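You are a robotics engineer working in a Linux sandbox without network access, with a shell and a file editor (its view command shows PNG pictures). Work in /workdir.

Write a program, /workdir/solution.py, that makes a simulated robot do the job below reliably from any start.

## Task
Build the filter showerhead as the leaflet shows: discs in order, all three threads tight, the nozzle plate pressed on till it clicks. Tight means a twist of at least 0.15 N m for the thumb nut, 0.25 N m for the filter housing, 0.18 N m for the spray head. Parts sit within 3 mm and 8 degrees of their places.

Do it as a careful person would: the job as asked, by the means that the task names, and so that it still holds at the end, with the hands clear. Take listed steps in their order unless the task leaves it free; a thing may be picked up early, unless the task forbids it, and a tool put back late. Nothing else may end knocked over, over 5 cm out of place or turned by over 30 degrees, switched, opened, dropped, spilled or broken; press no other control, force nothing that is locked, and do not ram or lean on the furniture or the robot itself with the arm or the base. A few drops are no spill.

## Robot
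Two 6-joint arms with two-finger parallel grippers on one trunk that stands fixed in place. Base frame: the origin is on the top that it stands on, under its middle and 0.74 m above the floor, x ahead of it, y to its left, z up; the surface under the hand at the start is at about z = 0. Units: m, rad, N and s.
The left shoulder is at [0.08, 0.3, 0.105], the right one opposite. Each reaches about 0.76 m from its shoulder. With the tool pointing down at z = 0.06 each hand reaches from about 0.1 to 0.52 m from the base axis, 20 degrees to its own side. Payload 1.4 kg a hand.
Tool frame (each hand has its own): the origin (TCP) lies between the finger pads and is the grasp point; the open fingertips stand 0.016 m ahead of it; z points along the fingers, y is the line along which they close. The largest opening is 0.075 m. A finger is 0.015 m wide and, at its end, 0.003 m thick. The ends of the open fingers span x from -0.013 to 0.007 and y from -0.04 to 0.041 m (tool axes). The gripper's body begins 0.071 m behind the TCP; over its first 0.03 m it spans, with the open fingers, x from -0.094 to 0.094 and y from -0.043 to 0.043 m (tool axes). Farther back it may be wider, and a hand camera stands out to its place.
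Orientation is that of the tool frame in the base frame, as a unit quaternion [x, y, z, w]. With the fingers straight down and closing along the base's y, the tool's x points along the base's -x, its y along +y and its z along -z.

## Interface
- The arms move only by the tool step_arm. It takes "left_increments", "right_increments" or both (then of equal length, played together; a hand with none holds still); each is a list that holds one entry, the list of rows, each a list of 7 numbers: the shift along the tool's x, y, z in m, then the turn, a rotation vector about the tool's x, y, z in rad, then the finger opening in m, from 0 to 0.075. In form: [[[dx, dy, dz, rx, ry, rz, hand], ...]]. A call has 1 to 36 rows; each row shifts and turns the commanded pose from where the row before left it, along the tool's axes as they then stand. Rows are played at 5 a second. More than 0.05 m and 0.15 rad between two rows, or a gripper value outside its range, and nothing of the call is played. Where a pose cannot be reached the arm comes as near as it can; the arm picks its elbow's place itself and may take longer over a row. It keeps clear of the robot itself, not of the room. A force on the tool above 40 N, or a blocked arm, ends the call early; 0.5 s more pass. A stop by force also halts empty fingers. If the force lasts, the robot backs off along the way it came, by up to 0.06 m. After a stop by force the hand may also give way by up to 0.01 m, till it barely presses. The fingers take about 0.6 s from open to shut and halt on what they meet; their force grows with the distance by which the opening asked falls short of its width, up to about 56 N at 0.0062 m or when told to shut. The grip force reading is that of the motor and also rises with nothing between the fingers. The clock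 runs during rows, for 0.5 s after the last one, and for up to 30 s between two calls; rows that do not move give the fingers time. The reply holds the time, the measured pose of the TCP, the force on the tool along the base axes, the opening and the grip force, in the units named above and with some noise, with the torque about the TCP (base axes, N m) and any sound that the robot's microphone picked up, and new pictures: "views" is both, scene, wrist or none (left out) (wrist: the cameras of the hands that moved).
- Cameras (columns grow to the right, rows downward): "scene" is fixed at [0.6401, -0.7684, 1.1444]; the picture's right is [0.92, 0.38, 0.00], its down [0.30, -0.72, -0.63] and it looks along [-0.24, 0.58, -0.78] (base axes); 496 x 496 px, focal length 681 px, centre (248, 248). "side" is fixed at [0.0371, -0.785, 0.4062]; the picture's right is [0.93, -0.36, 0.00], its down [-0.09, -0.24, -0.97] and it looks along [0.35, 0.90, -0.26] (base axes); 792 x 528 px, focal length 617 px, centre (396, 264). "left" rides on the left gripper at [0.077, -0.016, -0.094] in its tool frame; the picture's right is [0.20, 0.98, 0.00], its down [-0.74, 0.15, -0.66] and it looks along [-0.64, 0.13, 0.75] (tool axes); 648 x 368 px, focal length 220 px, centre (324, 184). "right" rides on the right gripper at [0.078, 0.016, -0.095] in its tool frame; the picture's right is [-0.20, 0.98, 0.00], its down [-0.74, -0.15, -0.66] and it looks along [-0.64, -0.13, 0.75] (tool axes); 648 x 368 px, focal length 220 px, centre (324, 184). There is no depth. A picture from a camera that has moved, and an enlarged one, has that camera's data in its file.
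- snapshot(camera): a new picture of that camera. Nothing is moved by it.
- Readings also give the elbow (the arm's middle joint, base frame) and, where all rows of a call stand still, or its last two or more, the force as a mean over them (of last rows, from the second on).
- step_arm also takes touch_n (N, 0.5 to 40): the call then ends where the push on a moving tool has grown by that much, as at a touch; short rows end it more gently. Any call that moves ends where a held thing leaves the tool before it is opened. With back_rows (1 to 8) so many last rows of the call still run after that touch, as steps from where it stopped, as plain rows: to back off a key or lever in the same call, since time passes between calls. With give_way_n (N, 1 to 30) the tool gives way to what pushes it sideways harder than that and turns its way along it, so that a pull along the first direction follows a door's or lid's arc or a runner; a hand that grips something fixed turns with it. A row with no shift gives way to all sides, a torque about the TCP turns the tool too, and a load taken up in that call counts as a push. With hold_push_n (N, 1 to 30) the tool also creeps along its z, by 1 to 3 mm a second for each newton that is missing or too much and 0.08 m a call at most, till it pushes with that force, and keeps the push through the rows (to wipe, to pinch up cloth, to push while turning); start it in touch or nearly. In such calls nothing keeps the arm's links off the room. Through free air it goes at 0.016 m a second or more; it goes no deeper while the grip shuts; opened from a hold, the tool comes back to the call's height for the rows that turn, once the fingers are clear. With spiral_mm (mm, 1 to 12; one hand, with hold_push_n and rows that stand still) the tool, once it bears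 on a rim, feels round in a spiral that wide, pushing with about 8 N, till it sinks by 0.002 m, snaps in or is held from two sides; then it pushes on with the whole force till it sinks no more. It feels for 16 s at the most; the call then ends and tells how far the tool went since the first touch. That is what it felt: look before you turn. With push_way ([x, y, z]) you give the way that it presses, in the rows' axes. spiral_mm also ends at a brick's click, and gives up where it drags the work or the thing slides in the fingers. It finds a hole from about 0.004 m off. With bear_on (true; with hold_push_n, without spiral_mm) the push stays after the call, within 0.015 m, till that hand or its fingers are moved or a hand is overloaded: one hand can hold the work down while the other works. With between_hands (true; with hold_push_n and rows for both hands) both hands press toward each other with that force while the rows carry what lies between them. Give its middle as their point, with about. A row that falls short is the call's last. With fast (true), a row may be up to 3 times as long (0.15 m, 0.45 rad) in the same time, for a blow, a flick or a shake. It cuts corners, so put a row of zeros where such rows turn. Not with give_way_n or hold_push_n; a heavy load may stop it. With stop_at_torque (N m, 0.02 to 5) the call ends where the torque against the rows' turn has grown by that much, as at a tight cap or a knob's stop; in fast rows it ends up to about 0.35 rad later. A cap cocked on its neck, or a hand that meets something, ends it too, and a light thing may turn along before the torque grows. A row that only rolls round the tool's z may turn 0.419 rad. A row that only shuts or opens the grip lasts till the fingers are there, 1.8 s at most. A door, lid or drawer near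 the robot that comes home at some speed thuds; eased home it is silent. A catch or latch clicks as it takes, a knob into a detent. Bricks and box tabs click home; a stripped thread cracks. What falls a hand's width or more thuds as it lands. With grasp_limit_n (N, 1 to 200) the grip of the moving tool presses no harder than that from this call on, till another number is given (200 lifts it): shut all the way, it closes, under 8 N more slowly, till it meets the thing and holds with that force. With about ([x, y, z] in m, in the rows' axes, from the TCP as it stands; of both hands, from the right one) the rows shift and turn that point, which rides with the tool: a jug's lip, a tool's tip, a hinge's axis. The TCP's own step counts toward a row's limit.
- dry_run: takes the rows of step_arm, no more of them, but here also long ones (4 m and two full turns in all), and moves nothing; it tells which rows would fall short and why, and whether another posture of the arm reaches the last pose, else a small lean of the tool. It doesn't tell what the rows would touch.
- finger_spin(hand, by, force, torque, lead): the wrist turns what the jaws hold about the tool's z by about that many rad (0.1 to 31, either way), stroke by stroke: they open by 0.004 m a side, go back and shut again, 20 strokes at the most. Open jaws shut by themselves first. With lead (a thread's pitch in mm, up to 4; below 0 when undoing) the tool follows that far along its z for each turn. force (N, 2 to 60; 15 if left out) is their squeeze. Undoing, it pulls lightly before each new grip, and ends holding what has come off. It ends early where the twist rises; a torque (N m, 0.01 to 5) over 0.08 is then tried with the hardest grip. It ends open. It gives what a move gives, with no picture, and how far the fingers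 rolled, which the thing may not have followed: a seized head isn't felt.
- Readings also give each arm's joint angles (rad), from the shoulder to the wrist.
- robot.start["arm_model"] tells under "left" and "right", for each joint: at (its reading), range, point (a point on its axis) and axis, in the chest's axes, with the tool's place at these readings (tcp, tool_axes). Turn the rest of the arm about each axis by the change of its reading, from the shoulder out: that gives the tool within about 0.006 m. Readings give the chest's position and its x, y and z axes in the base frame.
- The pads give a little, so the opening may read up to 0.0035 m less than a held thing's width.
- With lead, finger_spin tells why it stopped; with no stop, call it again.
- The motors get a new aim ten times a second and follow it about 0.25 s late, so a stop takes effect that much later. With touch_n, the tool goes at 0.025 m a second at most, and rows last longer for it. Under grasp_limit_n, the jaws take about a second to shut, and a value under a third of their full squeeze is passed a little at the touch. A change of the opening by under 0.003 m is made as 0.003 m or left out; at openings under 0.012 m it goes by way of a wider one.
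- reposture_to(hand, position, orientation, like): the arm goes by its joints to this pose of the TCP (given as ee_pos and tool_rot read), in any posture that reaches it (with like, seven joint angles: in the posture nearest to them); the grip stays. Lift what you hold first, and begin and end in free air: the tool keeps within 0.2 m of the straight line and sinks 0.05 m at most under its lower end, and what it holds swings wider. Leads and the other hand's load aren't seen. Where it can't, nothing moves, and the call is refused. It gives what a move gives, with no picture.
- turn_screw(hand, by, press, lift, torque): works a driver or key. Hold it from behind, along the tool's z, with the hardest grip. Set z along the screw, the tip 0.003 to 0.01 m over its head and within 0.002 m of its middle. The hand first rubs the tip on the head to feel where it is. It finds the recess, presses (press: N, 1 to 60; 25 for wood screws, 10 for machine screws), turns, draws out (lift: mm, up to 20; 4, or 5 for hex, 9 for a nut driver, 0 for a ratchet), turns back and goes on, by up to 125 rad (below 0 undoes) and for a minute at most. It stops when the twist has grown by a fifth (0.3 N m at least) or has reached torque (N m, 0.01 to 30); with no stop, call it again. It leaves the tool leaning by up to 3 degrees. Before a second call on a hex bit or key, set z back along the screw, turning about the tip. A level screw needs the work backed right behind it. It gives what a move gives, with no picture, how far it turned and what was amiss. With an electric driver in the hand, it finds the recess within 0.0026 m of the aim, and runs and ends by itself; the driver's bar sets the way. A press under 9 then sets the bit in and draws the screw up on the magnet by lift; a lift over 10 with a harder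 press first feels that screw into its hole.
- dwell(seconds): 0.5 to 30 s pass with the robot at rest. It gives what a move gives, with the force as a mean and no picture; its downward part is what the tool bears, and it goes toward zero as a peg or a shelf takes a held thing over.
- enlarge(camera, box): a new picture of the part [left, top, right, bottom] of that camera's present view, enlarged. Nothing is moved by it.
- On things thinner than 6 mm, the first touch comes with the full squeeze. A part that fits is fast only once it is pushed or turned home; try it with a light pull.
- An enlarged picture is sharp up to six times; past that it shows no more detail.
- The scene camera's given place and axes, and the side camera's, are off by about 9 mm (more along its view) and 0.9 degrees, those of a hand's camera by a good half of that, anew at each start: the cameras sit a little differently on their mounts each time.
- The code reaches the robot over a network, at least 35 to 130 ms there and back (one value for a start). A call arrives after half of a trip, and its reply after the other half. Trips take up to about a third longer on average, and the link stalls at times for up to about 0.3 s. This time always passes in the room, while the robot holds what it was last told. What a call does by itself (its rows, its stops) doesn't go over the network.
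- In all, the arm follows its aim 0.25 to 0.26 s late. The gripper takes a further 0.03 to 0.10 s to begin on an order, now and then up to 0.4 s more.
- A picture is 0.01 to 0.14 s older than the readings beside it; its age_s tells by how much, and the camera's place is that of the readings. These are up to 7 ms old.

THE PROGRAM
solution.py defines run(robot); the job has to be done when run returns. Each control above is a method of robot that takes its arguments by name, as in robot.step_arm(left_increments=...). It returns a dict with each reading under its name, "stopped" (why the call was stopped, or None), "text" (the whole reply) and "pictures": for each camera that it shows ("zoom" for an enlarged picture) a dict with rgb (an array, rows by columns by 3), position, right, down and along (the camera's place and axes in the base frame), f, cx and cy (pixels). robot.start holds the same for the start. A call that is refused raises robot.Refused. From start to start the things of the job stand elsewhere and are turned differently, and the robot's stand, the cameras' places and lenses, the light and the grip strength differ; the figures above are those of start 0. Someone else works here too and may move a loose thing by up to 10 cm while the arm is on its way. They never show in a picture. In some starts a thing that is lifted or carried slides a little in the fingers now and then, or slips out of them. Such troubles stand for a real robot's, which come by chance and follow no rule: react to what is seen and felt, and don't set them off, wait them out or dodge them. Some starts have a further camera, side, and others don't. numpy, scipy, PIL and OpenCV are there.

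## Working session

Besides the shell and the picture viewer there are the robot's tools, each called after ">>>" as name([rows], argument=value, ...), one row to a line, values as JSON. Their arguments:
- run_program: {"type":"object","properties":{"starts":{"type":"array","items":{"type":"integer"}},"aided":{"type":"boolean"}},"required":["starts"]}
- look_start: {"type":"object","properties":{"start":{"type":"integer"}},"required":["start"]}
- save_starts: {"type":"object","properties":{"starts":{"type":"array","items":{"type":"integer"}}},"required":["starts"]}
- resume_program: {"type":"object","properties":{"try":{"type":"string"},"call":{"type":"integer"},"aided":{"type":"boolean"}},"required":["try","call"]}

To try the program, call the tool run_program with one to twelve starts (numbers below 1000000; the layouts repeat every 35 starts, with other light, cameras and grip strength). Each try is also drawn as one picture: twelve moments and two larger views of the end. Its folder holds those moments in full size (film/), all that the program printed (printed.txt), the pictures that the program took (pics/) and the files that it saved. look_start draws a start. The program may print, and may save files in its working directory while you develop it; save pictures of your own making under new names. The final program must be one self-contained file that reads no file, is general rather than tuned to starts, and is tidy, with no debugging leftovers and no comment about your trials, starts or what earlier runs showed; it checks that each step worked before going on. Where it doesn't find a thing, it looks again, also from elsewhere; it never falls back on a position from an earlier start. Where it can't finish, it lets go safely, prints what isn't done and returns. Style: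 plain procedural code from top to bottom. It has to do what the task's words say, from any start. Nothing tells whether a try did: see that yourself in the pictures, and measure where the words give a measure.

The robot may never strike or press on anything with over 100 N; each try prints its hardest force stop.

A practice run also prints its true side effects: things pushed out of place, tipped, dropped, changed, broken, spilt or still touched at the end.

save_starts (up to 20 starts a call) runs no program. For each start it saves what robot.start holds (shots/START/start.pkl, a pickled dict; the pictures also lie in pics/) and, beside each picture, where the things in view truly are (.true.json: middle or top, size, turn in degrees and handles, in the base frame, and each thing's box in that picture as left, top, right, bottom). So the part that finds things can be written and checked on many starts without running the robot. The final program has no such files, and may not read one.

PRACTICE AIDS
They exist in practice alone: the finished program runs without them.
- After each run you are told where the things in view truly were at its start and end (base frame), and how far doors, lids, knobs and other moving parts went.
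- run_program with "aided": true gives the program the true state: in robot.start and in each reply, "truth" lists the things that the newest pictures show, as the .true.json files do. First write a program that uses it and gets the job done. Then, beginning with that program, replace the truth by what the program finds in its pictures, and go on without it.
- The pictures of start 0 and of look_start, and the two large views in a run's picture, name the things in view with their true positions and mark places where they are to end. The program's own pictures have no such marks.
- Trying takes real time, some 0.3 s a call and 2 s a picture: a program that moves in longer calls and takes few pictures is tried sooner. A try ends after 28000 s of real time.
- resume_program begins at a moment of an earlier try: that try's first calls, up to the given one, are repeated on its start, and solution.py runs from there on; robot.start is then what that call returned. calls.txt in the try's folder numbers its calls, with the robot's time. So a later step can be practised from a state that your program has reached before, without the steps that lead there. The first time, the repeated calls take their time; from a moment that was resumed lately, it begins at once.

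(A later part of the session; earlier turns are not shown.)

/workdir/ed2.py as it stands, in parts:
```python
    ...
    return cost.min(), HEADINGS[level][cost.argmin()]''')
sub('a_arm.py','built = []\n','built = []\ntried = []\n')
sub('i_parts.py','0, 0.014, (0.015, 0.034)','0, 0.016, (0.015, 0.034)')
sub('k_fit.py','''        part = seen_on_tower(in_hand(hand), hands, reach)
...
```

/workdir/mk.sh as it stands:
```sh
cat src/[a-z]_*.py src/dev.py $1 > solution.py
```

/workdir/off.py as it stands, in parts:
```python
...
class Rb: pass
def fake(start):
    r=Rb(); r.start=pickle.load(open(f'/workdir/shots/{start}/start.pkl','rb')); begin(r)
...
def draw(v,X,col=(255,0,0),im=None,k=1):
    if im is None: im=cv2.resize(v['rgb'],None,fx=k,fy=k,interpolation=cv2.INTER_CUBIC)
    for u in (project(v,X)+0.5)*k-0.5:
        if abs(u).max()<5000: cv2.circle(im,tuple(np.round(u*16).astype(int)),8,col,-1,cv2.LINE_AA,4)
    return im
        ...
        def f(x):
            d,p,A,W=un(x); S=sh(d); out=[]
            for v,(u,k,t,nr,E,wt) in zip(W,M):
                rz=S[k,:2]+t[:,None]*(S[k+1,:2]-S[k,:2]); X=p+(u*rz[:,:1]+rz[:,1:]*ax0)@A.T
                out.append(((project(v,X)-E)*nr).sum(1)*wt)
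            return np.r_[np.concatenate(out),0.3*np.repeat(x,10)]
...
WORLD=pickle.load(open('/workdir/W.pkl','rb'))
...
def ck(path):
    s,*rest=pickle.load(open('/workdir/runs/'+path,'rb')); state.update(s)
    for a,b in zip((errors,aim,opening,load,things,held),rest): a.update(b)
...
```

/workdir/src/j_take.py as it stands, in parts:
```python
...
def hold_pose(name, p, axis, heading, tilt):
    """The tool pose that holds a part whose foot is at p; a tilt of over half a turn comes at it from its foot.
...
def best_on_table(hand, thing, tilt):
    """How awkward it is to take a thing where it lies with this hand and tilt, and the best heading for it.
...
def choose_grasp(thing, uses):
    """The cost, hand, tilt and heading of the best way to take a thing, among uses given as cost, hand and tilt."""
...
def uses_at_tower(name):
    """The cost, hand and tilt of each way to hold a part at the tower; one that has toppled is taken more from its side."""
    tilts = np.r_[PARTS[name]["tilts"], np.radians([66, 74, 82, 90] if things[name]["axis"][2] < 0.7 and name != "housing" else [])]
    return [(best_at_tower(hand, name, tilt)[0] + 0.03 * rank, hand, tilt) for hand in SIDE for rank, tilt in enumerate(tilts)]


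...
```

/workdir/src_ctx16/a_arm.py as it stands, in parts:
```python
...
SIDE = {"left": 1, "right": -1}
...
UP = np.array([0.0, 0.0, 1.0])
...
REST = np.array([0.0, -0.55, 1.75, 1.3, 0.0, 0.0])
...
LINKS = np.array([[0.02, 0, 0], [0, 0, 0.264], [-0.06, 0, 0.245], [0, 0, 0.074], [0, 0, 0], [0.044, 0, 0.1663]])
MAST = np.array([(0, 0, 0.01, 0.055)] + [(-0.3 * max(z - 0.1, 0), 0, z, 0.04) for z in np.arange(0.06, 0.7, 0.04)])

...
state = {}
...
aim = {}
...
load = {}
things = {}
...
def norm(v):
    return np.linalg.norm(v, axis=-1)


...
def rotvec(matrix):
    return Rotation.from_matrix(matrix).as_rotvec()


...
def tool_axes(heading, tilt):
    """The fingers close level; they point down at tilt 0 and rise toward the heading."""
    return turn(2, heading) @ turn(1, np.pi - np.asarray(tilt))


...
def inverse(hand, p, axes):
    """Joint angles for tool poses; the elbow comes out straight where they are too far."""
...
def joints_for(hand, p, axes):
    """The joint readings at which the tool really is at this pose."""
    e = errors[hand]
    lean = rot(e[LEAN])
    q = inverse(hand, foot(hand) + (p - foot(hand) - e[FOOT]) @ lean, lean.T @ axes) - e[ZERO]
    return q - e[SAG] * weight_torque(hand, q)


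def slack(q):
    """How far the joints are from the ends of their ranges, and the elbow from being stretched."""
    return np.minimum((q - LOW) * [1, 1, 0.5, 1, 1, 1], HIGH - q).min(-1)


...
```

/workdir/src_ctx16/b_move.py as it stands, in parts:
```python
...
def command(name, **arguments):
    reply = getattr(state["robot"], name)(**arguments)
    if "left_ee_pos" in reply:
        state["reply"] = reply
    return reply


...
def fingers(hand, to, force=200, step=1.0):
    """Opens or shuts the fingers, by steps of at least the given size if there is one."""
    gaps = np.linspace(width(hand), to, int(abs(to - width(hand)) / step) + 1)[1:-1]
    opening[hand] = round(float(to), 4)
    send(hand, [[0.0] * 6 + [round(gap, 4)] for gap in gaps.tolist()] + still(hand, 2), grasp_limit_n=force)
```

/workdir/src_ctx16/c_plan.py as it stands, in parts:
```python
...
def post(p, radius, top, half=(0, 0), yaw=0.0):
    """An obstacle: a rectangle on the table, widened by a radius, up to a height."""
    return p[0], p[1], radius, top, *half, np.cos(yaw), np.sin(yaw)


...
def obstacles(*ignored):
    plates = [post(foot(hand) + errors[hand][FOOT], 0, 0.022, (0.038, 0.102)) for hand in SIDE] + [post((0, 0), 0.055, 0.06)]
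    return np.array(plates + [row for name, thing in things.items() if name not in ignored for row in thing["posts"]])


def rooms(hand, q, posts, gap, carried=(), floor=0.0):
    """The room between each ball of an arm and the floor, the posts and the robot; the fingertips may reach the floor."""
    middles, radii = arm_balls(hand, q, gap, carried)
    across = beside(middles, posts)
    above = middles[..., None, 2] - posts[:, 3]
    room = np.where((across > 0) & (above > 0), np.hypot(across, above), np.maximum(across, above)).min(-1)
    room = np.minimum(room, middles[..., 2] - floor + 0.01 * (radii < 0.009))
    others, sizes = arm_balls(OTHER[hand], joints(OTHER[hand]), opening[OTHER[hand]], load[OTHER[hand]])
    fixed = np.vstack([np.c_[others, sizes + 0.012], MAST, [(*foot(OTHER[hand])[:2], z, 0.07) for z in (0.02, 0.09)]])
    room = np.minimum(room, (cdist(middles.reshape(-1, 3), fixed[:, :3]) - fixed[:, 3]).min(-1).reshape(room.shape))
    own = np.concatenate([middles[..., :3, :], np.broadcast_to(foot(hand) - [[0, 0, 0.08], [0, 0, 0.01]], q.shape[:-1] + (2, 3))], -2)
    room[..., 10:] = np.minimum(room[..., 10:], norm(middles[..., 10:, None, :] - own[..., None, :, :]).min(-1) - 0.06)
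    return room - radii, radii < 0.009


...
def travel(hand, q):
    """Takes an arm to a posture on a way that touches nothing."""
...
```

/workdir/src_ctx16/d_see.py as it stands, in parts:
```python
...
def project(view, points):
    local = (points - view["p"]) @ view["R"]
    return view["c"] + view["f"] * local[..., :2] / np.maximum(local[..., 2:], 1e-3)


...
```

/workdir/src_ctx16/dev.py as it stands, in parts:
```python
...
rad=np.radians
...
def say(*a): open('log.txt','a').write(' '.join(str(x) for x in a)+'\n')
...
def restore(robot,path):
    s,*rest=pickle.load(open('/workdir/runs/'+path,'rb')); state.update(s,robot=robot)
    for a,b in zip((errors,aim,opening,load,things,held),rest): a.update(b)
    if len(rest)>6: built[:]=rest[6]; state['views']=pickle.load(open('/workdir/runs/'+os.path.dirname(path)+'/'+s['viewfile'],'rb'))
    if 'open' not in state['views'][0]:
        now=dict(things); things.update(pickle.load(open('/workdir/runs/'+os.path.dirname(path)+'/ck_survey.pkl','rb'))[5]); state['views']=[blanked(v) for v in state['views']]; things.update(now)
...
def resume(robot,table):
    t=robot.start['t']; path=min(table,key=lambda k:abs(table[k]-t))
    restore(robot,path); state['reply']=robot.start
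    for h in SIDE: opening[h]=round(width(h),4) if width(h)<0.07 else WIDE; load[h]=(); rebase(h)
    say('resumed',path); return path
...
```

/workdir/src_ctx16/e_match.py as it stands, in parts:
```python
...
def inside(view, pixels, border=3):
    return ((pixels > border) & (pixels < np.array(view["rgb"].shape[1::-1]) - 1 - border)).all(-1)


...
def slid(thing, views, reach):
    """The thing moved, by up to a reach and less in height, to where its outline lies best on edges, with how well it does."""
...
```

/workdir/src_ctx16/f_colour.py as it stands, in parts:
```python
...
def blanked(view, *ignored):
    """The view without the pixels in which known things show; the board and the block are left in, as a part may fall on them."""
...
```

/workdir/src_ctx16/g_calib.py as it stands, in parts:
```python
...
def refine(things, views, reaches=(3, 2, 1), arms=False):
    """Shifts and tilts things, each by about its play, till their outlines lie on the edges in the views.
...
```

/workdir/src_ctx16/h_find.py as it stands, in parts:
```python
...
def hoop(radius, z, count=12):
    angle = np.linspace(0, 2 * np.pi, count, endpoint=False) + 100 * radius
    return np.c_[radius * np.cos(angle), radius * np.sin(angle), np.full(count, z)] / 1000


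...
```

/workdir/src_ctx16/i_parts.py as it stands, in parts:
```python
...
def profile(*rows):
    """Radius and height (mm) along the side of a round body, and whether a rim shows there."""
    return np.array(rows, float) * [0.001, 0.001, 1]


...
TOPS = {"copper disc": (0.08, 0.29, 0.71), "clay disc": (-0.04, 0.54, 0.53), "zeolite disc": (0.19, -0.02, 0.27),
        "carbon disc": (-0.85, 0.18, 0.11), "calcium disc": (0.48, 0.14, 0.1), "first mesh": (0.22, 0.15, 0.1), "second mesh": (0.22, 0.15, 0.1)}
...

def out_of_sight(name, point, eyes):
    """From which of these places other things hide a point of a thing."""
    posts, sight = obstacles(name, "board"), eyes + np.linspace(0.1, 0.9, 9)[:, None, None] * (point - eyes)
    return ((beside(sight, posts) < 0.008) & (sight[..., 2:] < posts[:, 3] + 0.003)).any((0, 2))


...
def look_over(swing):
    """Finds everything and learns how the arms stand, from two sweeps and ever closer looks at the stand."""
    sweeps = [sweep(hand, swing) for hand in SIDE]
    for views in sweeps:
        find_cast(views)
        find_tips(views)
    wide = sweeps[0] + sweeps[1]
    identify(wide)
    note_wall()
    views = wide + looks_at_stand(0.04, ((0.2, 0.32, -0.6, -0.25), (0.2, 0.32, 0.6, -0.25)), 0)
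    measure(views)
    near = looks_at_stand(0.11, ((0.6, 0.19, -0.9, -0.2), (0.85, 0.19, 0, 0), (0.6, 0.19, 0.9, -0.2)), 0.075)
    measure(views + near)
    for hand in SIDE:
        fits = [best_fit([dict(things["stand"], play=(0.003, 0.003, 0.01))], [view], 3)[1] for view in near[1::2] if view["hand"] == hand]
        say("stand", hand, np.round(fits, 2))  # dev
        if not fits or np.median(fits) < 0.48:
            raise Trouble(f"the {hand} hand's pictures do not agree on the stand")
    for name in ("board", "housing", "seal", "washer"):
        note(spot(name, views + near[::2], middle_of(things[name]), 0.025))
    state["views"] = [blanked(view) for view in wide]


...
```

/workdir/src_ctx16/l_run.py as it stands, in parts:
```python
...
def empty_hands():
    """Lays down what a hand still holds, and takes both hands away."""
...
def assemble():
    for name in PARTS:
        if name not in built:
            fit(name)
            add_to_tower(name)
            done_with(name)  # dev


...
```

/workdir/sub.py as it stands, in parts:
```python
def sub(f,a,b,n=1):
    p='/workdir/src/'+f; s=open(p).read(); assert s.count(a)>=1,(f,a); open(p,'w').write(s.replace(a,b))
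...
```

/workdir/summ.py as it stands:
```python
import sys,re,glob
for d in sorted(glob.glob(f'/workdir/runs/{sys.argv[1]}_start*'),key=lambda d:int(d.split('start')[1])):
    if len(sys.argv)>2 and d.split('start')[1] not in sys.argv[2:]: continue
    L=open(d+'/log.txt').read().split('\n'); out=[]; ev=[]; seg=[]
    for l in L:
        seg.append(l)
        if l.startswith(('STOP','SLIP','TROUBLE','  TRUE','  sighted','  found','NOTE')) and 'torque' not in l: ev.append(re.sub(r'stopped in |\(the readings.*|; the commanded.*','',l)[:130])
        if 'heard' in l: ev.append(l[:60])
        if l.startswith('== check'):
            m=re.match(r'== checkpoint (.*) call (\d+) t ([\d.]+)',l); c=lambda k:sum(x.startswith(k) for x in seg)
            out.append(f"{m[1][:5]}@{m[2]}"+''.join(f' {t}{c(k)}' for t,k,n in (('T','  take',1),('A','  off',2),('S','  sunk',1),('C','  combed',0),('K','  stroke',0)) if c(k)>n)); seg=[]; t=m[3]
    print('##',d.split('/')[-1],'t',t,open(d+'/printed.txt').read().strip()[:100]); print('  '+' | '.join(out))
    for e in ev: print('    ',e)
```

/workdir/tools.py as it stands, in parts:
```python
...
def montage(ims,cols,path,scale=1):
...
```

```bash
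cd /workdir && cat src/e_match.py | sed -n 1,139p; cat > t_m8.py <<'E'
from off import *
fake(0); ck('089_start1093/ck_survey.pkl')
V=pickle.load(open('runs/089_start1093/views_66.pkl','rb'))
c=np.array([-0.015,0.006,0]); ims=[]
for v in V:
    u=project(v,c[None]+[0,0,0.02])[0]
    if inside(v,u[None],0)[0]:
        im=draw(v,c+np.vstack([hoop(50,0,40),hoop(50,40,40)]),k=3)
        x,y=(u*3).astype(int); im=np.pad(im,((200,200),(200,200),(0,0)))[y:y+400,x:x+400]; ims.append(im)
print(len(ims)); montage(ims,4,'m.png',0.8)
E
python t_m8.py
```

```text
# ---------------------------------------------------------------- matching outlines of round things

def frame(axis):
    """Axes whose z is the given one."""
    x = unit(np.cross([0, 1, 0] if abs(axis[1]) < 0.9 else [1, 0, 0], axis))
    return np.array([x, np.cross(axis, x), axis]).T


def hidden(shape, points, eye):
    """Which points the round body with this profile (radius, height) hides from the eye."""
    a, b = shape[:-1], shape[1:]
    way, far = unit(eye - points), norm(eye - points)[:, None]
    x, y, z, dx, dy, dz = (column[:, None] for column in (*points.T, *way.T))
    flat = np.abs(b[:, 1] - a[:, 1]) < 1e-6
    with np.errstate(all="ignore"):
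        t = (a[flat, 1] - z) / dz
        r = np.hypot(x + t * dx, y + t * dy)
        covered = ((t > 0.0007) & (t < far) & ((r - a[flat, 0]) * (r - b[flat, 0]) < 0)).any(1)
        a, b = a[~flat], b[~flat]
        slope = (b[:, 0] - a[:, 0]) / (b[:, 1] - a[:, 1])
        r, dr = a[:, 0] - 2e-5 + slope * (z - a[:, 1]), slope * dz
        square, linear = dx * dx + dy * dy - dr * dr, x * dx + y * dy - r * dr
        root = np.sqrt(linear * linear - square * (x * x + y * y - r * r))
        for t in ((root - linear) / square, (-root - linear) / square):
            covered |= ((t > 0.0007) & (t < far) & ((z + t * dz - a[:, 1]) * (z + t * dz - b[:, 1]) < 0)).any(1)
    return covered


def outline(shape, eye, gap):
    """Points on the visible rims and flanks of a round body, and the way the line runs at each."""
    points, ways = [], []
    for i, (r, z, sharp) in enumerate(shape):
        if r > 0:
            angle = np.linspace(0, 2 * np.pi, max(16, int(2 * np.pi * r / gap)), endpoint=False)
            out = eye[0] * np.cos(angle) + eye[1] * np.sin(angle) - r
            facing = [dz * out > dr * (eye[2] - z) for dr, dz, _ in np.diff(shape[max(i - 1, 0):i + 2], axis=0)]
            angle = angle[(facing[0] != facing[-1]) | (sharp > 0)]
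            points.append(np.c_[r * np.cos(angle), r * np.sin(angle), 0 * angle + z])
            ways.append(np.c_[-np.sin(angle), np.cos(angle), 0 * angle])
    for (r0, z0, _), (r1, z1, _) in zip(shape, shape[1:]):
        cosine = (r0 + (r1 - r0) * (eye[2] - z0) / (z1 - z0)) / norm(eye[:2]) if z1 - z0 > 0.0012 else 1
        if abs(cosine) < 1:
            count = max(2, int((z1 - z0) / gap))
            for angle in np.arctan2(eye[1], eye[0]) + np.array([1, -1]) * np.arccos(cosine):
                a, b = (np.array([r * np.cos(angle), r * np.sin(angle), z]) for r, z in ((r0, z0), (r1, z1)))
                points.append(a + (np.arange(count)[:, None] + 0.5) / count * (b - a))
                ways.append(np.tile(unit(b - a), (count, 1)))
    points, ways = np.vstack(points), np.vstack(ways)
    seen = ~hidden(shape, points, eye)
    return points[seen], ways[seen]


def inside(view, pixels, border=3):
    return ((pixels > border) & (pixels < np.array(view["rgb"].shape[1::-1]) - 1 - border)).all(-1)


def behind_robot(view, points, trim):
    """Which points the robot, made a little thinner, hides from a view."""
    if "robot" not in view:
        hand = view["hand"]
        own = np.column_stack(arm_balls(hand, view["q"], view["gap"]))[np.r_[:10, 10 + np.flatnonzero(hand_balls(hand, WIDE)[:, 2] > -0.09)]]
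        view["robot"] = np.vstack([own, np.column_stack(arm_balls(OTHER[hand], *view["other"])), MAST * [1, 1, 1, 0.8],
                                   [(*foot(h)[:2], z, 0.04) for h in SIDE for z in (0.045, 0.105)]]) - [*view["p"], 0]
    middles, radii = view["robot"][:, :3], view["robot"][:, 3] - trim
    along = unit(points - view["p"]) @ middles.T
    return ((along > 0) & (along < norm(points - view["p"])[..., None]) & (norm(middles) ** 2 - along ** 2 < radii ** 2)).any(-1)


def contour(view, thing):
    """The outline of a round thing, flattened along its dent if it has one: its points from its foot, and their normals in the picture."""
    shape, p, axes, dent = thing["shape"], thing["p"], frame(thing["axis"]), thing.get("dent", np.zeros(3))
    eye = (view["p"] - p) @ axes
    if not inside(view, project(view, p + shape[:, 1:2] * thing["axis"]), -view["f"] * 0.04 / norm(eye)).any():
        return np.zeros((0, 3)), np.zeros((0, 2))
    points, ways = np.array(outline(shape, eye, max(2.5 * norm(eye) / view["f"], 0.0006))) @ axes.T @ (np.eye(3) - np.outer(unit(dent), dent))
    pixels = project(view, p + points)
    along = unit(project(view, p + points + 1e-4 * ways) - pixels)
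    seen = inside(view, pixels) & ~behind_robot(view, p + points, 0.001) & (points @ thing["axis"] > thing.get("from", -1))
    if "tower" in view:
        seen &= ~hidden(view["tower"]["shape"], p + points - view["tower"]["p"], view["p"] - view["tower"]["p"])
    return points[seen], np.c_[along[:, 1], -along[:, 0]][seen]


def sample(image, pixels, how=cv2.INTER_LINEAR):
    grid = np.clip(pixels, -9, 9999).reshape(-1, pixels.shape[-2], 2).astype(np.float32)
    values = cv2.remap(image, grid, None, how, borderMode=cv2.BORDER_REPLICATE)
    return values.reshape(pixels.shape[:-1] + image.shape[2:])


def soft(view):
    if "soft" not in view:
        view["soft"] = cv2.GaussianBlur(np.sqrt(view["rgb"].astype(np.float32) / 255), (0, 0), 0.7)
    return view["soft"]


def on_edges(view, pixels, normals, reach):
    """Shifts of up to so many pixels, and how well each lays an outline on edges that run its way."""
    if "grain" not in view:
        x, y = (cv2.Sobel(soft(view), -1, k, 1 - k) / 8 for k in (1, 0))
        view["grain"] = np.dstack([(x * x - y * y).sum(-1), (2 * x * y).sum(-1)]) / ((x * x + y * y).sum(-1, keepdims=True) + 1e-4)
    grain = cv2.GaussianBlur(view["grain"], (0, 0), reach / 22)
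    shifts = np.stack(np.meshgrid(*[np.linspace(-reach, reach, 31)] * 2), -1).reshape(-1, 2)
    doubled = np.c_[normals[:, 0] ** 2 - normals[:, 1] ** 2, 2 * normals[:, 0] * normals[:, 1]]
    return shifts, np.einsum("snk,nk->s", sample(grain, shifts[:, None] + pixels), doubled) / (len(pixels) + 30)


def best_shift(view, pixels, normals, reach):
    shifts, scores = on_edges(view, pixels, normals, reach)
    return shifts[(scores * (1 - 0.25 * (norm(shifts) / reach) ** 2)).argmax()]


def slid(thing, views, reach):
    """The thing moved, by up to a reach and less in height, to where its outline lies best on edges, with how well it does."""
    moves = reach * np.stack(np.meshgrid(*[np.linspace(-1, 1, 31)] * 2, np.linspace(-0.4, 0.4, 13)), -1).reshape(-1, 31, 3)
    total = -0.1 * abs(moves[..., 2]) / reach
    for view in views:
        points, normals = (rows[::2] for rows in contour(view, thing))
        if len(points) > 5:
            middle = thing["p"] + points.mean(0)
            pixels = view["f"] * reach / norm(middle - view["p"])
            scores = on_edges(view, project(view, thing["p"] + points), normals, pixels)[1].reshape(31, 31)
            total = total + sample(np.pad(scores, 1).astype(np.float32), 16 + 15 * (project(view, middle + moves) - project(view, middle)) / pixels)
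    return dict(thing, p=thing["p"] + moves.reshape(-1, 3)[total.argmax()], sure=total.max())


def edges(view, pixels, normals, reach):
    """The clearest edge near each pixel along its normal, and how much to trust it."""
    steps = np.arange(-reach - 1, reach + 1.01, 0.5)
    across = pixels[:, None] + steps[:, None] * normals[:, None]
    along = np.c_[-normals[:, 1], normals[:, 0]][:, None]
    strip = sum(sample(soft(view), across + k * along, cv2.INTER_CUBIC) for k in (-1.5, 0, 1.5)) / 3
    slope = norm(np.gradient(strip, 0.5, axis=1))
    peaks = (slope[:, 1:-1] >= slope[:, :-2]) & (slope[:, 1:-1] > slope[:, 2:])
    best = (peaks * np.sqrt(slope[:, 1:-1]) * np.exp(-0.5 * (steps[1:-1] / reach) ** 2)).argmax(1) + 1
    a, b, c = (slope[np.arange(len(pixels)), best + k] for k in (-1, 0, 1))
    offset = np.where(peaks.any(1), steps[best] + 0.25 * (a - c) / np.minimum(a - 2 * b + c, -1e-9), 0)
    return pixels + offset[:, None] * normals, peaks.any(1) * np.clip(b / 0.03, 0, 1)
4
```

View /workdir/m.png

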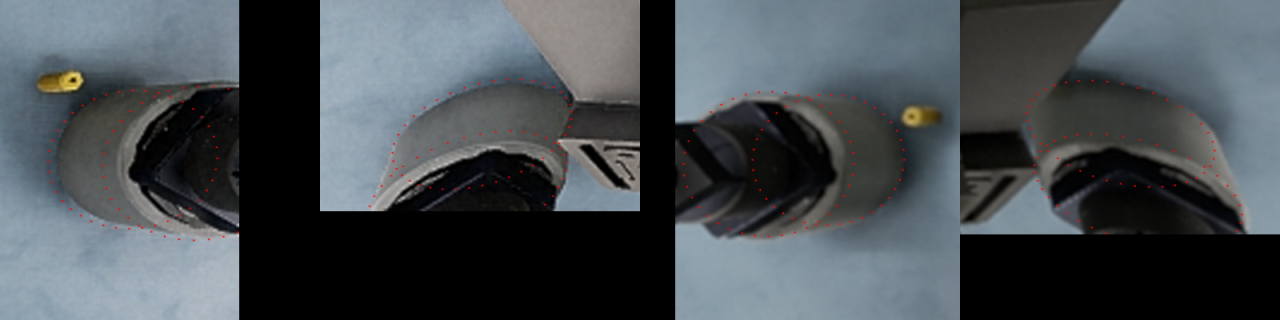

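```bash
cd /workdir && cat > t_m9.py <<'E'
from off import *
import time
for d in sorted(glob.glob('runs/08[0-49]_start*')):
    s=int(d.split('start')[1]); f=sorted(glob.glob(d+'/views_*.pkl'))
    if not f: continue
    fake(0); things.clear(); ck(d[5:]+'/ck_survey.pkl')
    V=pickle.load(open(f[0],'rb'))
    for v in V: v['robot']=MAST*[1,1,1,0.8]-[*v['p'],0]
    TT=np.array([t['centre'][:2] for t in WORLD[s%35]]); G=np.array([things[n]['p'][:2] for n in TOPS]); dd=G[:,None]-TT; off=np.median(dd[np.arange(len(G)),norm(dd).argmin(1)],0)
    t0=time.time()
    m={'name':'mast','shape':profile((0,0,0),(50,0,1),(50,42,1),(0,42,0)),'p':np.zeros(3),'axis':UP,'play':(0.005,0,0)}
    a=slid(m,V,0.04); b=dict(a,p=a['p']*[1,1,0]); su=refine([b],V,(5,3,2))
    print(s,np.round(off*1000),np.round((a['p']-[*off,0])*1000),round(a['sure'],2),np.round((b['p'][:2]-off)*1000),su.round(2),round(time.time()-t0,1))
E
python t_m9.py
```

```text
27 [2. 4.] [-2. -2.  3.] 1.61 [-2. -0.] [0.4] 0.2
28 [-8. -1.] [-3.  1.  3.] 1.38 [-4.  1.] [0.4] 0.1
30 [10. -1.] [-5.  1.  0.] 1.19 [-4.  1.] [0.45] 0.1
31 [11. -2.] [-3.  2.  3.] 1.18 [-4.  1.] [0.46] 0.1
32 [-4.  4.] [-2. -1.  3.] 1.3 [-2. -1.] [0.36] 0.1
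34 [1. 3.] [-1. -3.  3.] 1.61 [-2. -1.] [0.4] 0.2
1029 [9. 5.] [-4.  0.  0.] 1.04 [-3. -1.] [0.4] 0.1
1031 [6. 1.] [-3. -1.  3.] 1.13 [-4. -1.] [0.41] 0.1
1035 [-8. -1.] [-3. -2.  3.] 1.24 [-2. -4.] [0.37] 0.1
1037 [12.  2.] [-2.  0.  3.] 1.11 [-3. -0.] [0.36] 0.1
1038 [-4.  3.] [-1. -3.  3.] 1.58 [-2. -3.] [0.43] 0.2
1040 [-2.  1.] [-4. -1.  3.] 1.17 [-4. -2.] [0.39] 0.1
1018 [-7.  2.] [-4.  0.  3.] 1.52 [-4.  2.] [0.37] 0.2
1022 [10.  2.] [-5.  1.  0.] 0.93 [-4.  1.] [0.42] 0.1
1024 [5. 2.] [-2. -2.  0.] 1.48 [-2. -1.] [0.42] 0.1
1026 [ 9. -3.] [-4.  0.  3.] 1.17 [-4.  1.] [0.39] 0.1
1028 [6. 3.] [-3. -3.  3.] 1.22 [-2. -3.] [0.47] 0.1
1039 [1. 7.] [-14. -23.  -8.] 0.96 [-14. -23.] [0.22] 0.1
1017 [ 1. -6.] [-1.  1.  3.] 1.5 [-1. -0.] [0.46] 0.1
1018 [-5.  3.] [-3.  2.  5.] 1.33 [-4.  3.] [0.38] 0.1
1019 [17. -2.] [-4.  2.  3.] 1.05 [-3.  1.] [0.42] 0.1
1025 [-10.  -1.] [-4.  4.  5.] 1.71 [-6.  4.] [0.36] 0.2
1039 [ 3. 11.] [-3. -0.  8.] 1.16 [-3.  0.] [0.33] 0.1
1048 [3. 3.] [-3. -3.  0.] 1.2 [-1. -2.] [0.34] 0.1
1050 [-2.  2.] [-3.  1.  5.] 1.55 [-4.  3.] [0.36] 0.2
1051 [-9.  3.] [-1. -0.  3.] 1.8 [-2. -1.] [0.4] 0.2
1052 [ 5. -4.] [-2.  1.  3.] 1.41 [-2.  1.] [0.4] 0.1
1055 [13.  3.] [-3. -0.  3.] 0.94 [-4. -1.] [0.37] 0.1
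1056 [-6. -0.] [-2.  3.  5.] 1.67 [-4.  2.] [0.37] 0.2
1079 [4. 7.] [-2. -4.  3.] 1.2 [-1. -5.] [0.43] 0.1
1088 [-10.   2.] [-6.  3.  0.] 1.23 [-4.  2.] [0.42] 0.1
1093 [-15.   7.] [-1. -4.  3.] 1.43 [-2. -6.] [0.36] 0.1
1097 [9. 5.] [-3. -0.  0.] 1.25 [-2. -0.] [0.4] 0.1
1102 [16. -4.] [-5.  4. 11.] 1.07 [-4.  3.] [0.33] 0.1
1103 [ 3. 11.] [-0. -6.  3.] 1.43 [-1. -6.] [0.47] 0.1
1117 [-1.  3.] [-2.  0.  3.] 1.29 [-2. -2.] [0.35] 0.2
```

```bash
cd /workdir && grep -n "def begin" -A16 src/d_see.py && python - <<'E'
from sub import *
sub('c_plan.py','[post((0, 0), 0.055, 0.06)]','[post(state["mast"][0], 0.053, 0.055)]')
sub('c_plan.py','sizes + 0.012], MAST, ','sizes + 0.012], state["mast"], ')
sub('a_arm.py','MAST = np.array([(0, 0, 0.01, 0.055)]','MAST = np.array([(0, 0, 0.01, 0.053)]')
sub('i_parts.py','''def out_of_sight(''','''def note_mast(views):
    """Finds the round foot of the robot's mast, as the arms stand a little off their places beside it."""
    base = {"shape": profile((0, 0, 0), (47.5, 0, 1), (47.5, 43, 1), (0, 43, 0)), "p": np.zeros(3), "axis": UP}
    state["mast"] = MAST + [*slid(base, views, 0.04)["p"][:2], 0, 0]


def out_of_sight(''')
sub('i_parts.py','''    state["views"] = [blanked(view) for view in wide]
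''','''    note_mast(wide)
    say("mast", state["mast"][0])  # dev
    state["views"] = [blanked(view) for view in wide]
''')
E
```

```text
55:def begin(robot):
56-    """Takes in the robot's first readings."""
57-    state.update(robot=robot, reply=robot.start, mount={}, lens={})
58-    for hand in SIDE:
59-        errors[hand], opening[hand], load[hand] = USUAL.copy(), WIDE, ()
60-        aim[hand] = p, axes = forward(hand, joints(hand))
61-        picture = robot.start["pictures"][hand]
62-        state["mount"][hand] = (np.array(picture["position"]) - p) @ axes, axes.T @ camera_axes(picture)
63-        state["lens"][hand] = picture["f"], np.array(np.shape(picture["rgb"])[1::-1])
```

```bash
cd /workdir && python - <<'E'
from sub import *
sub('d_see.py','mount={}, lens={})','mount={}, lens={}, mast=MAST)')
sub('dev.py',"state.update(s,robot=robot)","state.update(s,robot=robot); state.setdefault('mast',MAST)")
E
cat > t_l8.py <<'E'
from off import *
import off
fake(0); ck('089_start1093/ck_housing.pkl')
state['views']=V=pickle.load(open('runs/089_start1093/views_66.pkl','rb'))
for v in V: v['robot']=MAST*[1,1,1,0.8]-[*v['p'],0]
note_mast(V); print(state['mast'][0]); n='flow limiter'; t=things[n]; print(t['p'])
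m0=state['mast']
for d in (-4,-2,0,2,4,6,8,10):
    state['mast']=m0+[d/1000,0,0,0]
    uses=uses_at_tower(n); print(d,choose_grasp(t,uses),[(h[0],a,round(float(c),2),round(np.degrees(hd))) for h in SIDE for a in (-20,-10,0,10,20,30,40,47,52) for c,hd in [best_on_table(h,t,rad(a))] if c<9])
E
python t_l8.py
```

```text
[-0.016   0.0027  0.01    0.053 ]
[ 0.0608 -0.0084  0.    ]
-4 (np.float64(0.24875194922727656), 'right', np.float64(0.8028514559173916), np.float64(2.9321531433504737)) [('l', -20, 0.55, 30), ('l', -10, 0.39, 24), ('l', 0, 0.42, 24), ('l', 10, 1.6, 24), ('l', 40, 4.32, 174), ('l', 47, 0.61, -168), ('l', 52, 0.35, -144), ('r', -20, 0.28, -30), ('r', -10, 0.82, 54), ('r', 0, 3.78, 48), ('r', 40, 3.89, 174), ('r', 47, 0.14, 168), ('r', 52, 0.34, 126)]
-2 (np.float64(0.31691284412859244), 'right', np.float64(0.8028514559173916), np.float64(2.9321531433504737)) [('l', -20, 0.55, 30), ('l', -10, 0.43, 24), ('l', 0, 0.46, 24), ('l', 10, 1.72, 24), ('l', 47, 0.61, -168), ('l', 52, 0.41, -144), ('r', -20, 0.3, -30), ('r', -10, 0.92, -36), ('r', 0, 3.99, 48), ('r', 47, 0.19, 168), ('r', 52, 0.35, 132)]
0 (np.float64(0.39500635813247886), 'right', np.float64(0.8028514559173916), np.float64(2.9321531433504737)) [('l', -20, 0.55, 30), ('l', -10, 0.49, 24), ('l', 0, 0.54, 24), ('l', 10, 4.85, 24), ('l', 47, 0.64, -174), ('l', 52, 0.46, -150), ('r', -20, 0.34, -30), ('r', -10, 1.01, -36), ('r', 47, 0.26, 168), ('r', 52, 0.35, 138)]
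2 (np.float64(0.4822997745226326), 'right', np.float64(0.8028514559173916), np.float64(2.9321531433504737)) [('l', -20, 0.55, 30), ('l', -10, 0.55, 24), ('l', 0, 1.05, 24), ('l', 47, 0.73, -174), ('l', 52, 0.64, -150), ('r', -20, 0.36, -36), ('r', -10, 1.1, -36), ('r', 47, 0.33, 168), ('r', 52, 0.36, 144)]
4 (np.float64(0.5780041151018673), 'right', np.float64(0.8028514559173916), np.float64(2.9321531433504737)) [('l', -20, 0.55, 30), ('l', -10, 0.62, 24), ('l', 0, 1.17, 24), ('l', 47, 1.02, -180), ('l', 52, 0.97, -150), ('r', -20, 0.39, -36), ('r', -10, 1.61, -36), ('r', 47, 0.42, 168), ('r', 52, 0.36, 156)]
6 (np.float64(0.6812712194996514), 'right', np.float64(0.8028514559173916), np.float64(2.9321531433504737)) [('l', -20, 0.55, 30), ('l', -10, 0.88, 30), ('l', 0, 1.39, 24), ('l', 47, 1.16, -180), ('l', 52, 4.45, -150), ('r', -20, 0.44, -36), ('r', -10, 1.73, -36), ('r', 47, 0.51, 168), ('r', 52, 0.37, 162)]
8 (np.float64(0.8332754851129214), 'right', np.float64(0.8028514559173916), np.float64(2.9321531433504737)) [('l', -20, 0.63, 30), ('l', -10, 1.17, 24), ('l', 0, 4.74, 24), ('l', 47, 4.44, -180), ('r', -20, 0.5, -36), ('r', -10, 4.86, -36), ('r', 47, 0.64, 168), ('r', 52, 0.41, 162)]
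10 (np.float64(4.096865980615744), 'right', np.float64(0.8028514559173916), np.float64(2.9321531433504737)) [('l', -20, 0.87, 30), ('l', -10, 1.37, 24), ('r', -20, 1.01, -36), ('r', 47, 0.88, 168), ('r', 52, 0.57, 162)]
```

```bash
cd /workdir && cat > e73.py <<'E'


def run(robot):
    resume(robot,{'089_start1093/ck_housing.pkl':0})
    state['mast']=MAST+[-0.016,0.0027,0,0]
    try:
        assemble()
    except Trouble as t: print('stopped',t)
    empty_hands()
E
sh mk.sh e73.py
```

```text
(no output)
```

>>> resume_program(try="089_start1093", call=963, aided=true)

```text
start 1093: the program ran to its end; ended at 3104 s after 835 calls; force stops 0; side effects: none; picture: runs/090_start1093/film.png
truly, at the start (base frame, m): housing seal middle [0.221, 0.032, 0.02], turned -135.0 degrees; mesh screen middle [0.55, 0.181, 0.004], turned 110.0 degrees; copper filter disc middle [0.509, 0.107, 0.007], turned -24.0 degrees; calcium filter disc middle [0.291, 0.366, 0.007], turned -157.0 degrees; carbon filter disc middle [0.328, -0.007, 0.007], turned -65.0 degrees; clay filter disc middle [0.48, 0.224, 0.007], turned -45.0 degrees; zeolite filter disc middle [0.443, 0.005, 0.007], turned -59.0 degrees; mesh screen middle [0.658, 0.23, 0.004], turned 46.0 degrees; flow limiter middle [0.078, -0.013, 0.01], turned -9.0 degrees; rubber washer middle [0.178, -0.005, 0.016], turned -140.0 degrees; thumb nut middle [0.574, 0.45, 0.007], turned 56.0 degrees; filter housing middle [0.193, -0.145, 0.029], turned 7.0 degrees; spray head middle [0.397, -0.23, 0.031], turned -95.0 degrees; nozzle plate middle [0.534, -0.094, 0.007], turned 2.0 degrees; masking tape middle [0.226, -0.523, 0.013], turned -140.0 degrees; leaflet middle [0.752, 0.089, 0.133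], turned -134.0 degrees
truly, at the end (base frame, m): housing seal middle [0.396, 0.099, 0.063], turned 139.0 degrees; mesh screen middle [0.396, 0.099, 0.151], turned -29.0 degrees; copper filter disc middle [0.397, 0.099, 0.088], turned -23.0 degrees; calcium filter disc middle [0.396, 0.1, 0.101], turned 140.0 degrees; carbon filter disc middle [0.397, 0.099, 0.114], turned -124.0 degrees; clay filter disc middle [0.396, 0.098, 0.127], turned -127.0 degrees; zeolite filter disc middle [0.396, 0.099, 0.14], turned -139.0 degrees; mesh screen middle [0.397, 0.099, 0.078], turned 30.0 degrees; flow limiter middle [0.396, 0.099, 0.195], turned -119.0 degrees; thumb nut middle [0.396, 0.099, 0.161], turned -3.0 degrees; filter housing middle [0.396, 0.099, 0.131], turned -119.0 degrees; spray head middle [0.396, 0.099, 0.214], turned -65.0 degrees; nozzle plate middle [0.396, 0.099, 0.243], turned 3.0 degrees; masking tape middle [0.226, -0.523, 0.013], turned -140.0 degrees
A mishap: the flow limiter could not be picked up.
```

```bash
cd /workdir && python summ.py 090 | cut -c1-300; head -90 runs/090_start1093/log.txt | cut -c1-220
```

```text
## 090_start1093 t 3103.7 A mishap: the flow limiter could not be picked up.
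  flow @1463 T15 | washe@1526 C1 | spray@1702 K13 | nozzl@1798 T2
       sighted 0.59 [65. -9.]
       found 0.73 [63. -9. 11.] [0. 0. 1.]
       sighted 0.6 [64. -8.]
       found 0.76 [63. -9. 11.] [0. 0. 1.]
       sighted 0.52 [54.  5.]
       sighted 0.42 [ 66. -18.]
       sighted 0.33 [43. 33.]
       found 0.67 [64. -8. 12.] [0. 0. 1.]
       sighted 0.61 [65. -8.]
       found 0.75 [63. -9. 11.] [0. 0. 1.]
       sighted 0.73 [64. -7.]
       found 0.75 [62. -9. 11.] [0. 0. 1.]
       sighted 0.63 [65. -8.]
       found 0.76 [63. -9. 11.] [0. 0. 1.]
       sighted 0.61 [64. -8.]
       found 0.75 [ 63. -10.  12.] [0. 0. 1.]
       sighted 0.55 [53.  9.]
       sighted 0.43 [ 66. -17.]
       found 0.78 [64. -8. 12.] [0. 0. 1.]
     TROUBLE the flow limiter could not be picked up
       TRUE flow limiter [ 78 -13  10] tilt 0 yaw -9.0 size [0.013, 0.013, 0.02]
       sighted 0.68 [64. -8.]
       found 0.74 [62. -9. 11.] [0. 0. 1.]
       sighted 0.67 [65. -8.]
       found 0.77 [63. -9. 11.] [0. 0. 1.]
       sighted 0.65 [65. -9.]
       found 0.73 [63. -9. 11.] [0. 0. 1.]
       sighted 0.66 [65. -9.]
       found 0.74 [63. -9. 11.] [0. 0. 1.]
       sighted 0.64 [65. -8.]
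       found 0.76 [63. -9. 11.] [0. 0. 1.]
       sighted 0.63 [65. -7.]
       found 0.76 [63. -9. 11.] [0. 0. 1.]
       sighted 0.57 [53.  7.]
       sighted 0.44 [39. 29.]
       sighted 0.33 [ 73. -23.]
       found 0.77 [64. -9. 11.] [0. 0. 1.]
       TEXT 1792 heard: snap
resumed 089_start1093/ck_housing.pkl
flow limiter right 0.39 shift (inf,)
  take [ 46. 168.] [61. -8.  0.] [0. 0. 1.]
  look 968 flow limiter 0.84 [ 0.3 -1.3  1.8] [0. 0. 1.]
  TEXT 969 right hand out of reach, approached as far as the arm can: row 5 (row 5: the arm would meet the robot's body; short by 0.004 m and 0.0 rad)
  TEXT 972 right hand out of reach, approached as far as the arm can: row 1 (row 1: the arm would meet the robot's body; short by 0.004 m and 0.0 rad)
  TEXT 975 right hand out of reach, approached as far as the arm can: row 3 (row 3: the arm would meet the robot's body; short by 0.003 m and 0.0 rad)
  look 978 flow limiter 0.83 [ 0.2  0.5 -0.6] [0. 0. 1.]
  TEXT 979 right hand out of reach, approached as far as the arm can: row 1 (row 1: the arm would meet the robot's body; short by 0.007 m and 0.017 rad)
  at [ 1.4 -0.2 25.9]
  grip n983 F [ 0.1 -0.6 -0.2] w 0.0 g 1.9
  sighted 0.59 [65. -9.]
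  found 0.73 [63. -9. 11.] [0. 0. 1.]
flow limiter right 0.57 shift (inf,)
  take [ 46. 168.] [63. -9.  1.] [0. 0. 1.]
  look 999 flow limiter 0.84 [-1.8 -1.   0.8] [0. 0. 1.]
  TEXT 1000 right hand out of reach, approached as far as the arm can: row 5 (row 5: the arm would meet the robot's body; short by 0.003 m and 0.0 rad)
  look 1008 flow limiter 0.82 [ 0.   0.8 -0.6] [0. 0. 1.]
  TEXT 1009 right hand out of reach, approached as far as the arm can: row 5 (row 5: the arm would meet the robot's body; short by 0.003 m and 0.0 rad)
  at [ 1.4 -0.1 24.7]
  grip n1013 F [ 0.   0.4 -0.2] w 0.0 g 10.9
  sighted 0.6 [64. -8.]
  found 0.76 [63. -9. 11.] [0. 0. 1.]
flow limiter right 0.85 shift (np.float64(0.4098871337134589), 'left')
  take [ 0. 24.] [63. -9.  1.] [0. 0. 1.]
  look 1029 flow limiter 0.84 [-2.7 -1.  -0.6] [0. 0. 1.]
  TEXT 1030 left hand out of reach, approached as far as the arm can: row 5 (row 5: the arm would meet the robot's body; short by 0.009 m and 0.0 rad)
  TEXT 1033 left hand out of reach, approached as far as the arm can: row 1 (row 1: the arm would meet the robot's body; short by 0.004 m and 0.0 rad)
  TEXT 1036 left hand out of reach, approached as far as the arm can: row 2 (row 2: the arm would meet the robot's body; short by 0.004 m and 0.0 rad)
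  look 1039 flow limiter 0.88 [0.8 0.2 0.2] [0. 0. 1.]
  TEXT 1040 left hand out of reach, approached as far as the arm can: row 1 (row 1: the arm would meet the robot's body; short by 0.005 m and 0.0 rad)
  at [ 1.1  0.8 30.7]
  grip n1044 F [-0.7  0.1 -0.4] w 0.0 g 11.0
  sighted 0.52 [54.  5.]
  sighted 0.42 [ 66. -18.]
  sighted 0.33 [43. 33.]
  found 0.67 [64. -8. 12.] [0. 0. 1.]
flow limiter right 0.85 shift (np.float64(0.5733801605367342), 'right')
  take [-20. -30.] [64. -8.  2.] [0. 0. 1.]
  look 1061 flow limiter 0.88 [-3.2 -0.5 -0.1] [0. 0. 1.]
  TEXT 1062 right hand out of reach, approached as far as the arm can: row 5 (row 5: the arm would meet the robot's body; short by 0.009 m and 0.0 rad)
  TEXT 1065 right hand out of reach, approached as far as the arm can: row 1 (row 1: the arm would meet the robot's body; short by 0.006 m and 0.0 rad)
  TEXT 1068 right hand out of reach, approached as far as the arm can: row 2 (row 2: the arm would meet the robot's body; short by 0.003 m and 0.0 rad)
  look 1071 flow limiter 0.87 [0.2 0.2 0. ] [0. 0. 1.]
  TEXT 1072 right hand out of reach, approached as far as the arm can: row 1 (row 1: the arm would meet the robot's body; short by 0.006 m and 0.0 rad)
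  at [ 0.4 -0.9 28.4]
  grip n1076 F [0.6 0.4 0.7] w 0.0 g 10.5
  sighted 0.61 [65. -8.]
  found 0.75 [63. -9. 11.] [0. 0. 1.]
flow limiter right 0.89 shift (np.float64(0.8487998266747206), 'right')
  take [ 46. 168.] [63. -9.  1.] [0. 0. 1.]
  look 1092 flow limiter 0.85 [-1.4 -1.1  1.1] [0. 0. 1.]
  TEXT 1093 right hand out of reach, approached as far as the arm can: row 5 (row 5: the arm would meet the robot's body; short by 0.006 m and 0.0 rad)
  look 1101 flow limiter 0.84 [ 1.7  0.7 -0.5] [0. 0. 1.]
  at [ 1.7  1.  15. ]
  grip n1113 F [-0.2  0.2  0.4] w 0.0 g 30.8
  sighted 0.73 [64. -7.]
  found 0.75 [62. -9. 11.] [0. 0. 1.]
flow limiter right 1.22 shift (np.float64(0.9232959606692613), 'right')
  take [-20. -36.] [62. -9.  1.] [0. 0. 1.]
  look 1131 flow limiter 0.88 [-1.3  0.2  0.7] [0. 0. 1.]
  TEXT 1132 right hand out of reach, approached as far as the arm can: row 5 (row 5: the arm would meet the robot's body; short by 0.01 m and 0.0 rad)
  TEXT 1135 right hand out of reach, approached as far as the arm can: row 1 (row 1: the arm would meet the robot's body; short by 0.005 m and 0.0 rad)
  TEXT 1138 right hand out of reach, approached as far as the arm can: row 2 (row 2: the arm would meet the robot's body; short by 0.003 m and 0.0 rad)
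  look 1141 flow limiter 0.89 [ 0.6  0.2 -0. ] [0. 0. 1.]
  TEXT 1142 right hand out of reach, approached as far as the arm can: row 1 (row 1: the arm would meet the robot's body; short by 0.005 m and 0.017 rad)
  at [ 1.  -0.6 29.4]
  grip n1146 F [-0.4  0.3 -0.3] w 0.0 g 8.8
  sighted 0.63 [65. -8.]
  found 0.76 [63. -9. 11.] [0. 0. 1.]
flow limiter right 1.18 shift (np.float64(0.8617497735554185), 'left')
  take [  50. -132.] [63. -9.  1.] [0. 0. 1.]
  look 1162 flow limiter 0.84 [-0.7 -0.7  0.1] [0. 0. 1.]
  look 1165 flow limiter 0.79 [-0.3 -0.9 -0.5] [0. 0. 1.]
  TEXT 1166 left hand out of reach, approached as far as the arm can: row 1 (row 1: the arm would meet the robot's body; short by 0.004 m and 0.0 rad)
  at [ 0.2  1.6 21.2]
  grip n1170 F [ 1.2 -0.5  0.6] w 0.0 g 10.1
  sighted 0.61 [64. -8.]
  found 0.75 [ 63. -10.  12.] [0. 0. 1.]
flow limiter right 1.15 shift (np.float64(0.8533513440101401), 'left')
  take [ 0. 24.] [ 63. -10.   2.] [0. 0. 1.]
  look 1187 flow limiter 0.84 [-2.2 -0.2 -1.3] [0. 0. 1.]
  TEXT 1188 left hand out of reach, approached as far as the arm can: row 5 (row 5: the arm would meet the robot's body; short by 0.008 m and 0.0 rad)
  TEXT 1191 left hand out of reach, approached as far as the arm can: row 1 (row 1: the arm would meet the robot's body; short by 0.003 m and 0.0 rad)
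  TEXT 1194 left hand out of reach, approached as far as the arm can: row 2 (row 2: the arm would meet the robot's body; short by 0.004 m and 0.0 rad)
  look 1197 flow limiter 0.86 [ 0.6  0.3 -0.4] [0. 0. 1.]
  TEXT 1198 left hand out of reach, approached as far as the arm can: row 1 (row 1: the arm would meet the robot's body; short by 0.007 m and 0.017 rad)
  at [ 1.5 -1.6 28.6]
  grip n1202 F [-0.3 -0.6 -0.1] w 0.0 g 5.9
  sighted 0.55 [53.  9.]
```

```bash
cd /workdir && grep -E "take|  at |grip n" runs/090_start1093/log.txt | head -48 | paste - - - | cut -c1-170; cat > e74.py <<'E'


def run(robot):
    resume(robot,{'089_start1093/ck_survey.pkl':0})
    rs=np.random.RandomState(0); out=[]
    for hand in SIDE:
        fingers(hand,0.029)
        for heading0,tilt0 in ((180,48),(SIDE[hand]*24,-10)):
            p,axes=hold_pose('flow limiter',np.array([0.12,0,0.06]),UP,rad(heading0),rad(tilt0))
            travel(hand,joints_for(hand,p,axes)); n=0
            while n<70:
                a=rs.uniform(-0.9,0.9); r=rs.uniform(0.06,0.125)
                axes=tool_axes(rad(heading0+rs.uniform(-55,55)),rad(tilt0+rs.uniform(-15,15))); p=np.array([r*np.cos(a),r*np.sin(a),rs.uniform(0.01,0.05)])
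                q=inverse(hand,p,axes)
                if slack(q)<0.05: continue
                p0,a0=aim[hand]; n+=1
                row=[*((p-p0)@a0).tolist(),*rotvec(a0.T@axes).tolist(),0.029]
                r=command('dry_run',**{hand+'_increments':[[row]]})
                out.append((hand,q,r['text']))
        travel(hand,REST)
    pickle.dump(out,open('dry.pkl','wb'))
    print(out[0][2]); print(out[1][2]); print(out[2][2])
E
sh mk.sh e74.py
```

```text
  take [ 46. 168.] [61. -8.  0.] [0. 0. 1.]	  at [ 1.4 -0.2 25.9]	  grip n983 F [ 0.1 -0.6 -0.2] w 0.0 g 1.9
  take [ 46. 168.] [63. -9.  1.] [0. 0. 1.]	  at [ 1.4 -0.1 24.7]	  grip n1013 F [ 0.   0.4 -0.2] w 0.0 g 10.9
  take [ 0. 24.] [63. -9.  1.] [0. 0. 1.]	  at [ 1.1  0.8 30.7]	  grip n1044 F [-0.7  0.1 -0.4] w 0.0 g 11.0
  take [-20. -30.] [64. -8.  2.] [0. 0. 1.]	  at [ 0.4 -0.9 28.4]	  grip n1076 F [0.6 0.4 0.7] w 0.0 g 10.5
  take [ 46. 168.] [63. -9.  1.] [0. 0. 1.]	  at [ 1.7  1.  15. ]	  grip n1113 F [-0.2  0.2  0.4] w 0.0 g 30.8
  take [-20. -36.] [62. -9.  1.] [0. 0. 1.]	  at [ 1.  -0.6 29.4]	  grip n1146 F [-0.4  0.3 -0.3] w 0.0 g 8.8
  take [  50. -132.] [63. -9.  1.] [0. 0. 1.]	  at [ 0.2  1.6 21.2]	  grip n1170 F [ 1.2 -0.5  0.6] w 0.0 g 10.1
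  take [ 0. 24.] [ 63. -10.   2.] [0. 0. 1.]	  at [ 1.5 -1.6 28.6]	  grip n1202 F [-0.3 -0.6 -0.1] w 0.0 g 5.9
  take [ 46. 168.] [62. -9.  1.] [0. 0. 1.]	  at [-0.  -1.1 25.6]	  grip n1245 F [0.9 0.  0.5] w 0.0 g 8.6
  take [ 50. 114.] [63. -9.  1.] [0. 0. 1.]	  at [ 1.2  0.9 24.7]	  grip n1274 F [0.3 0.7 0.2] w 0.0 g 10.0
  take [ 46. 168.] [63. -9.  1.] [0. 0. 1.]	  at [ 0.4 -1.5 26.3]	  grip n1305 F [-0.5 -1.1 -0.1] w 0.0 g 10.4
  take [-20. -36.] [63. -9.  1.] [0. 0. 1.]	  at [-0.2  0.1 29.4]	  grip n1336 F [0.1 0.2 0.9] w 0.0 g 10.5
  take [  50. -132.] [63. -9.  1.] [0. 0. 1.]	  at [-0.7 -1.6 21. ]	  grip n1361 F [0.1 0.2 0.8] w 0.0 g 11.8
  take [ 0. 24.] [63. -9.  1.] [0. 0. 1.]	  at [ 0.5  0.3 30.8]	  grip n1393 F [-0.4 -0.3 -0.1] w 0.0 g 30.4
  take [ 46. 168.] [64. -9.  1.] [0. 0. 1.]	  at [-0.2 -0.1 -0.6]	  grip n1434 F [-0.7 -0.8  0.3] w 0.0121 g 5.6
  take [ 46. 126.] [163.  -1.  14.] [-0.29  0.51  0.81]	  at [ 0.3 -1.2  0.3]	  grip n1477 F [0.1 0.  0.1] w 0.0127 g 3.6
```

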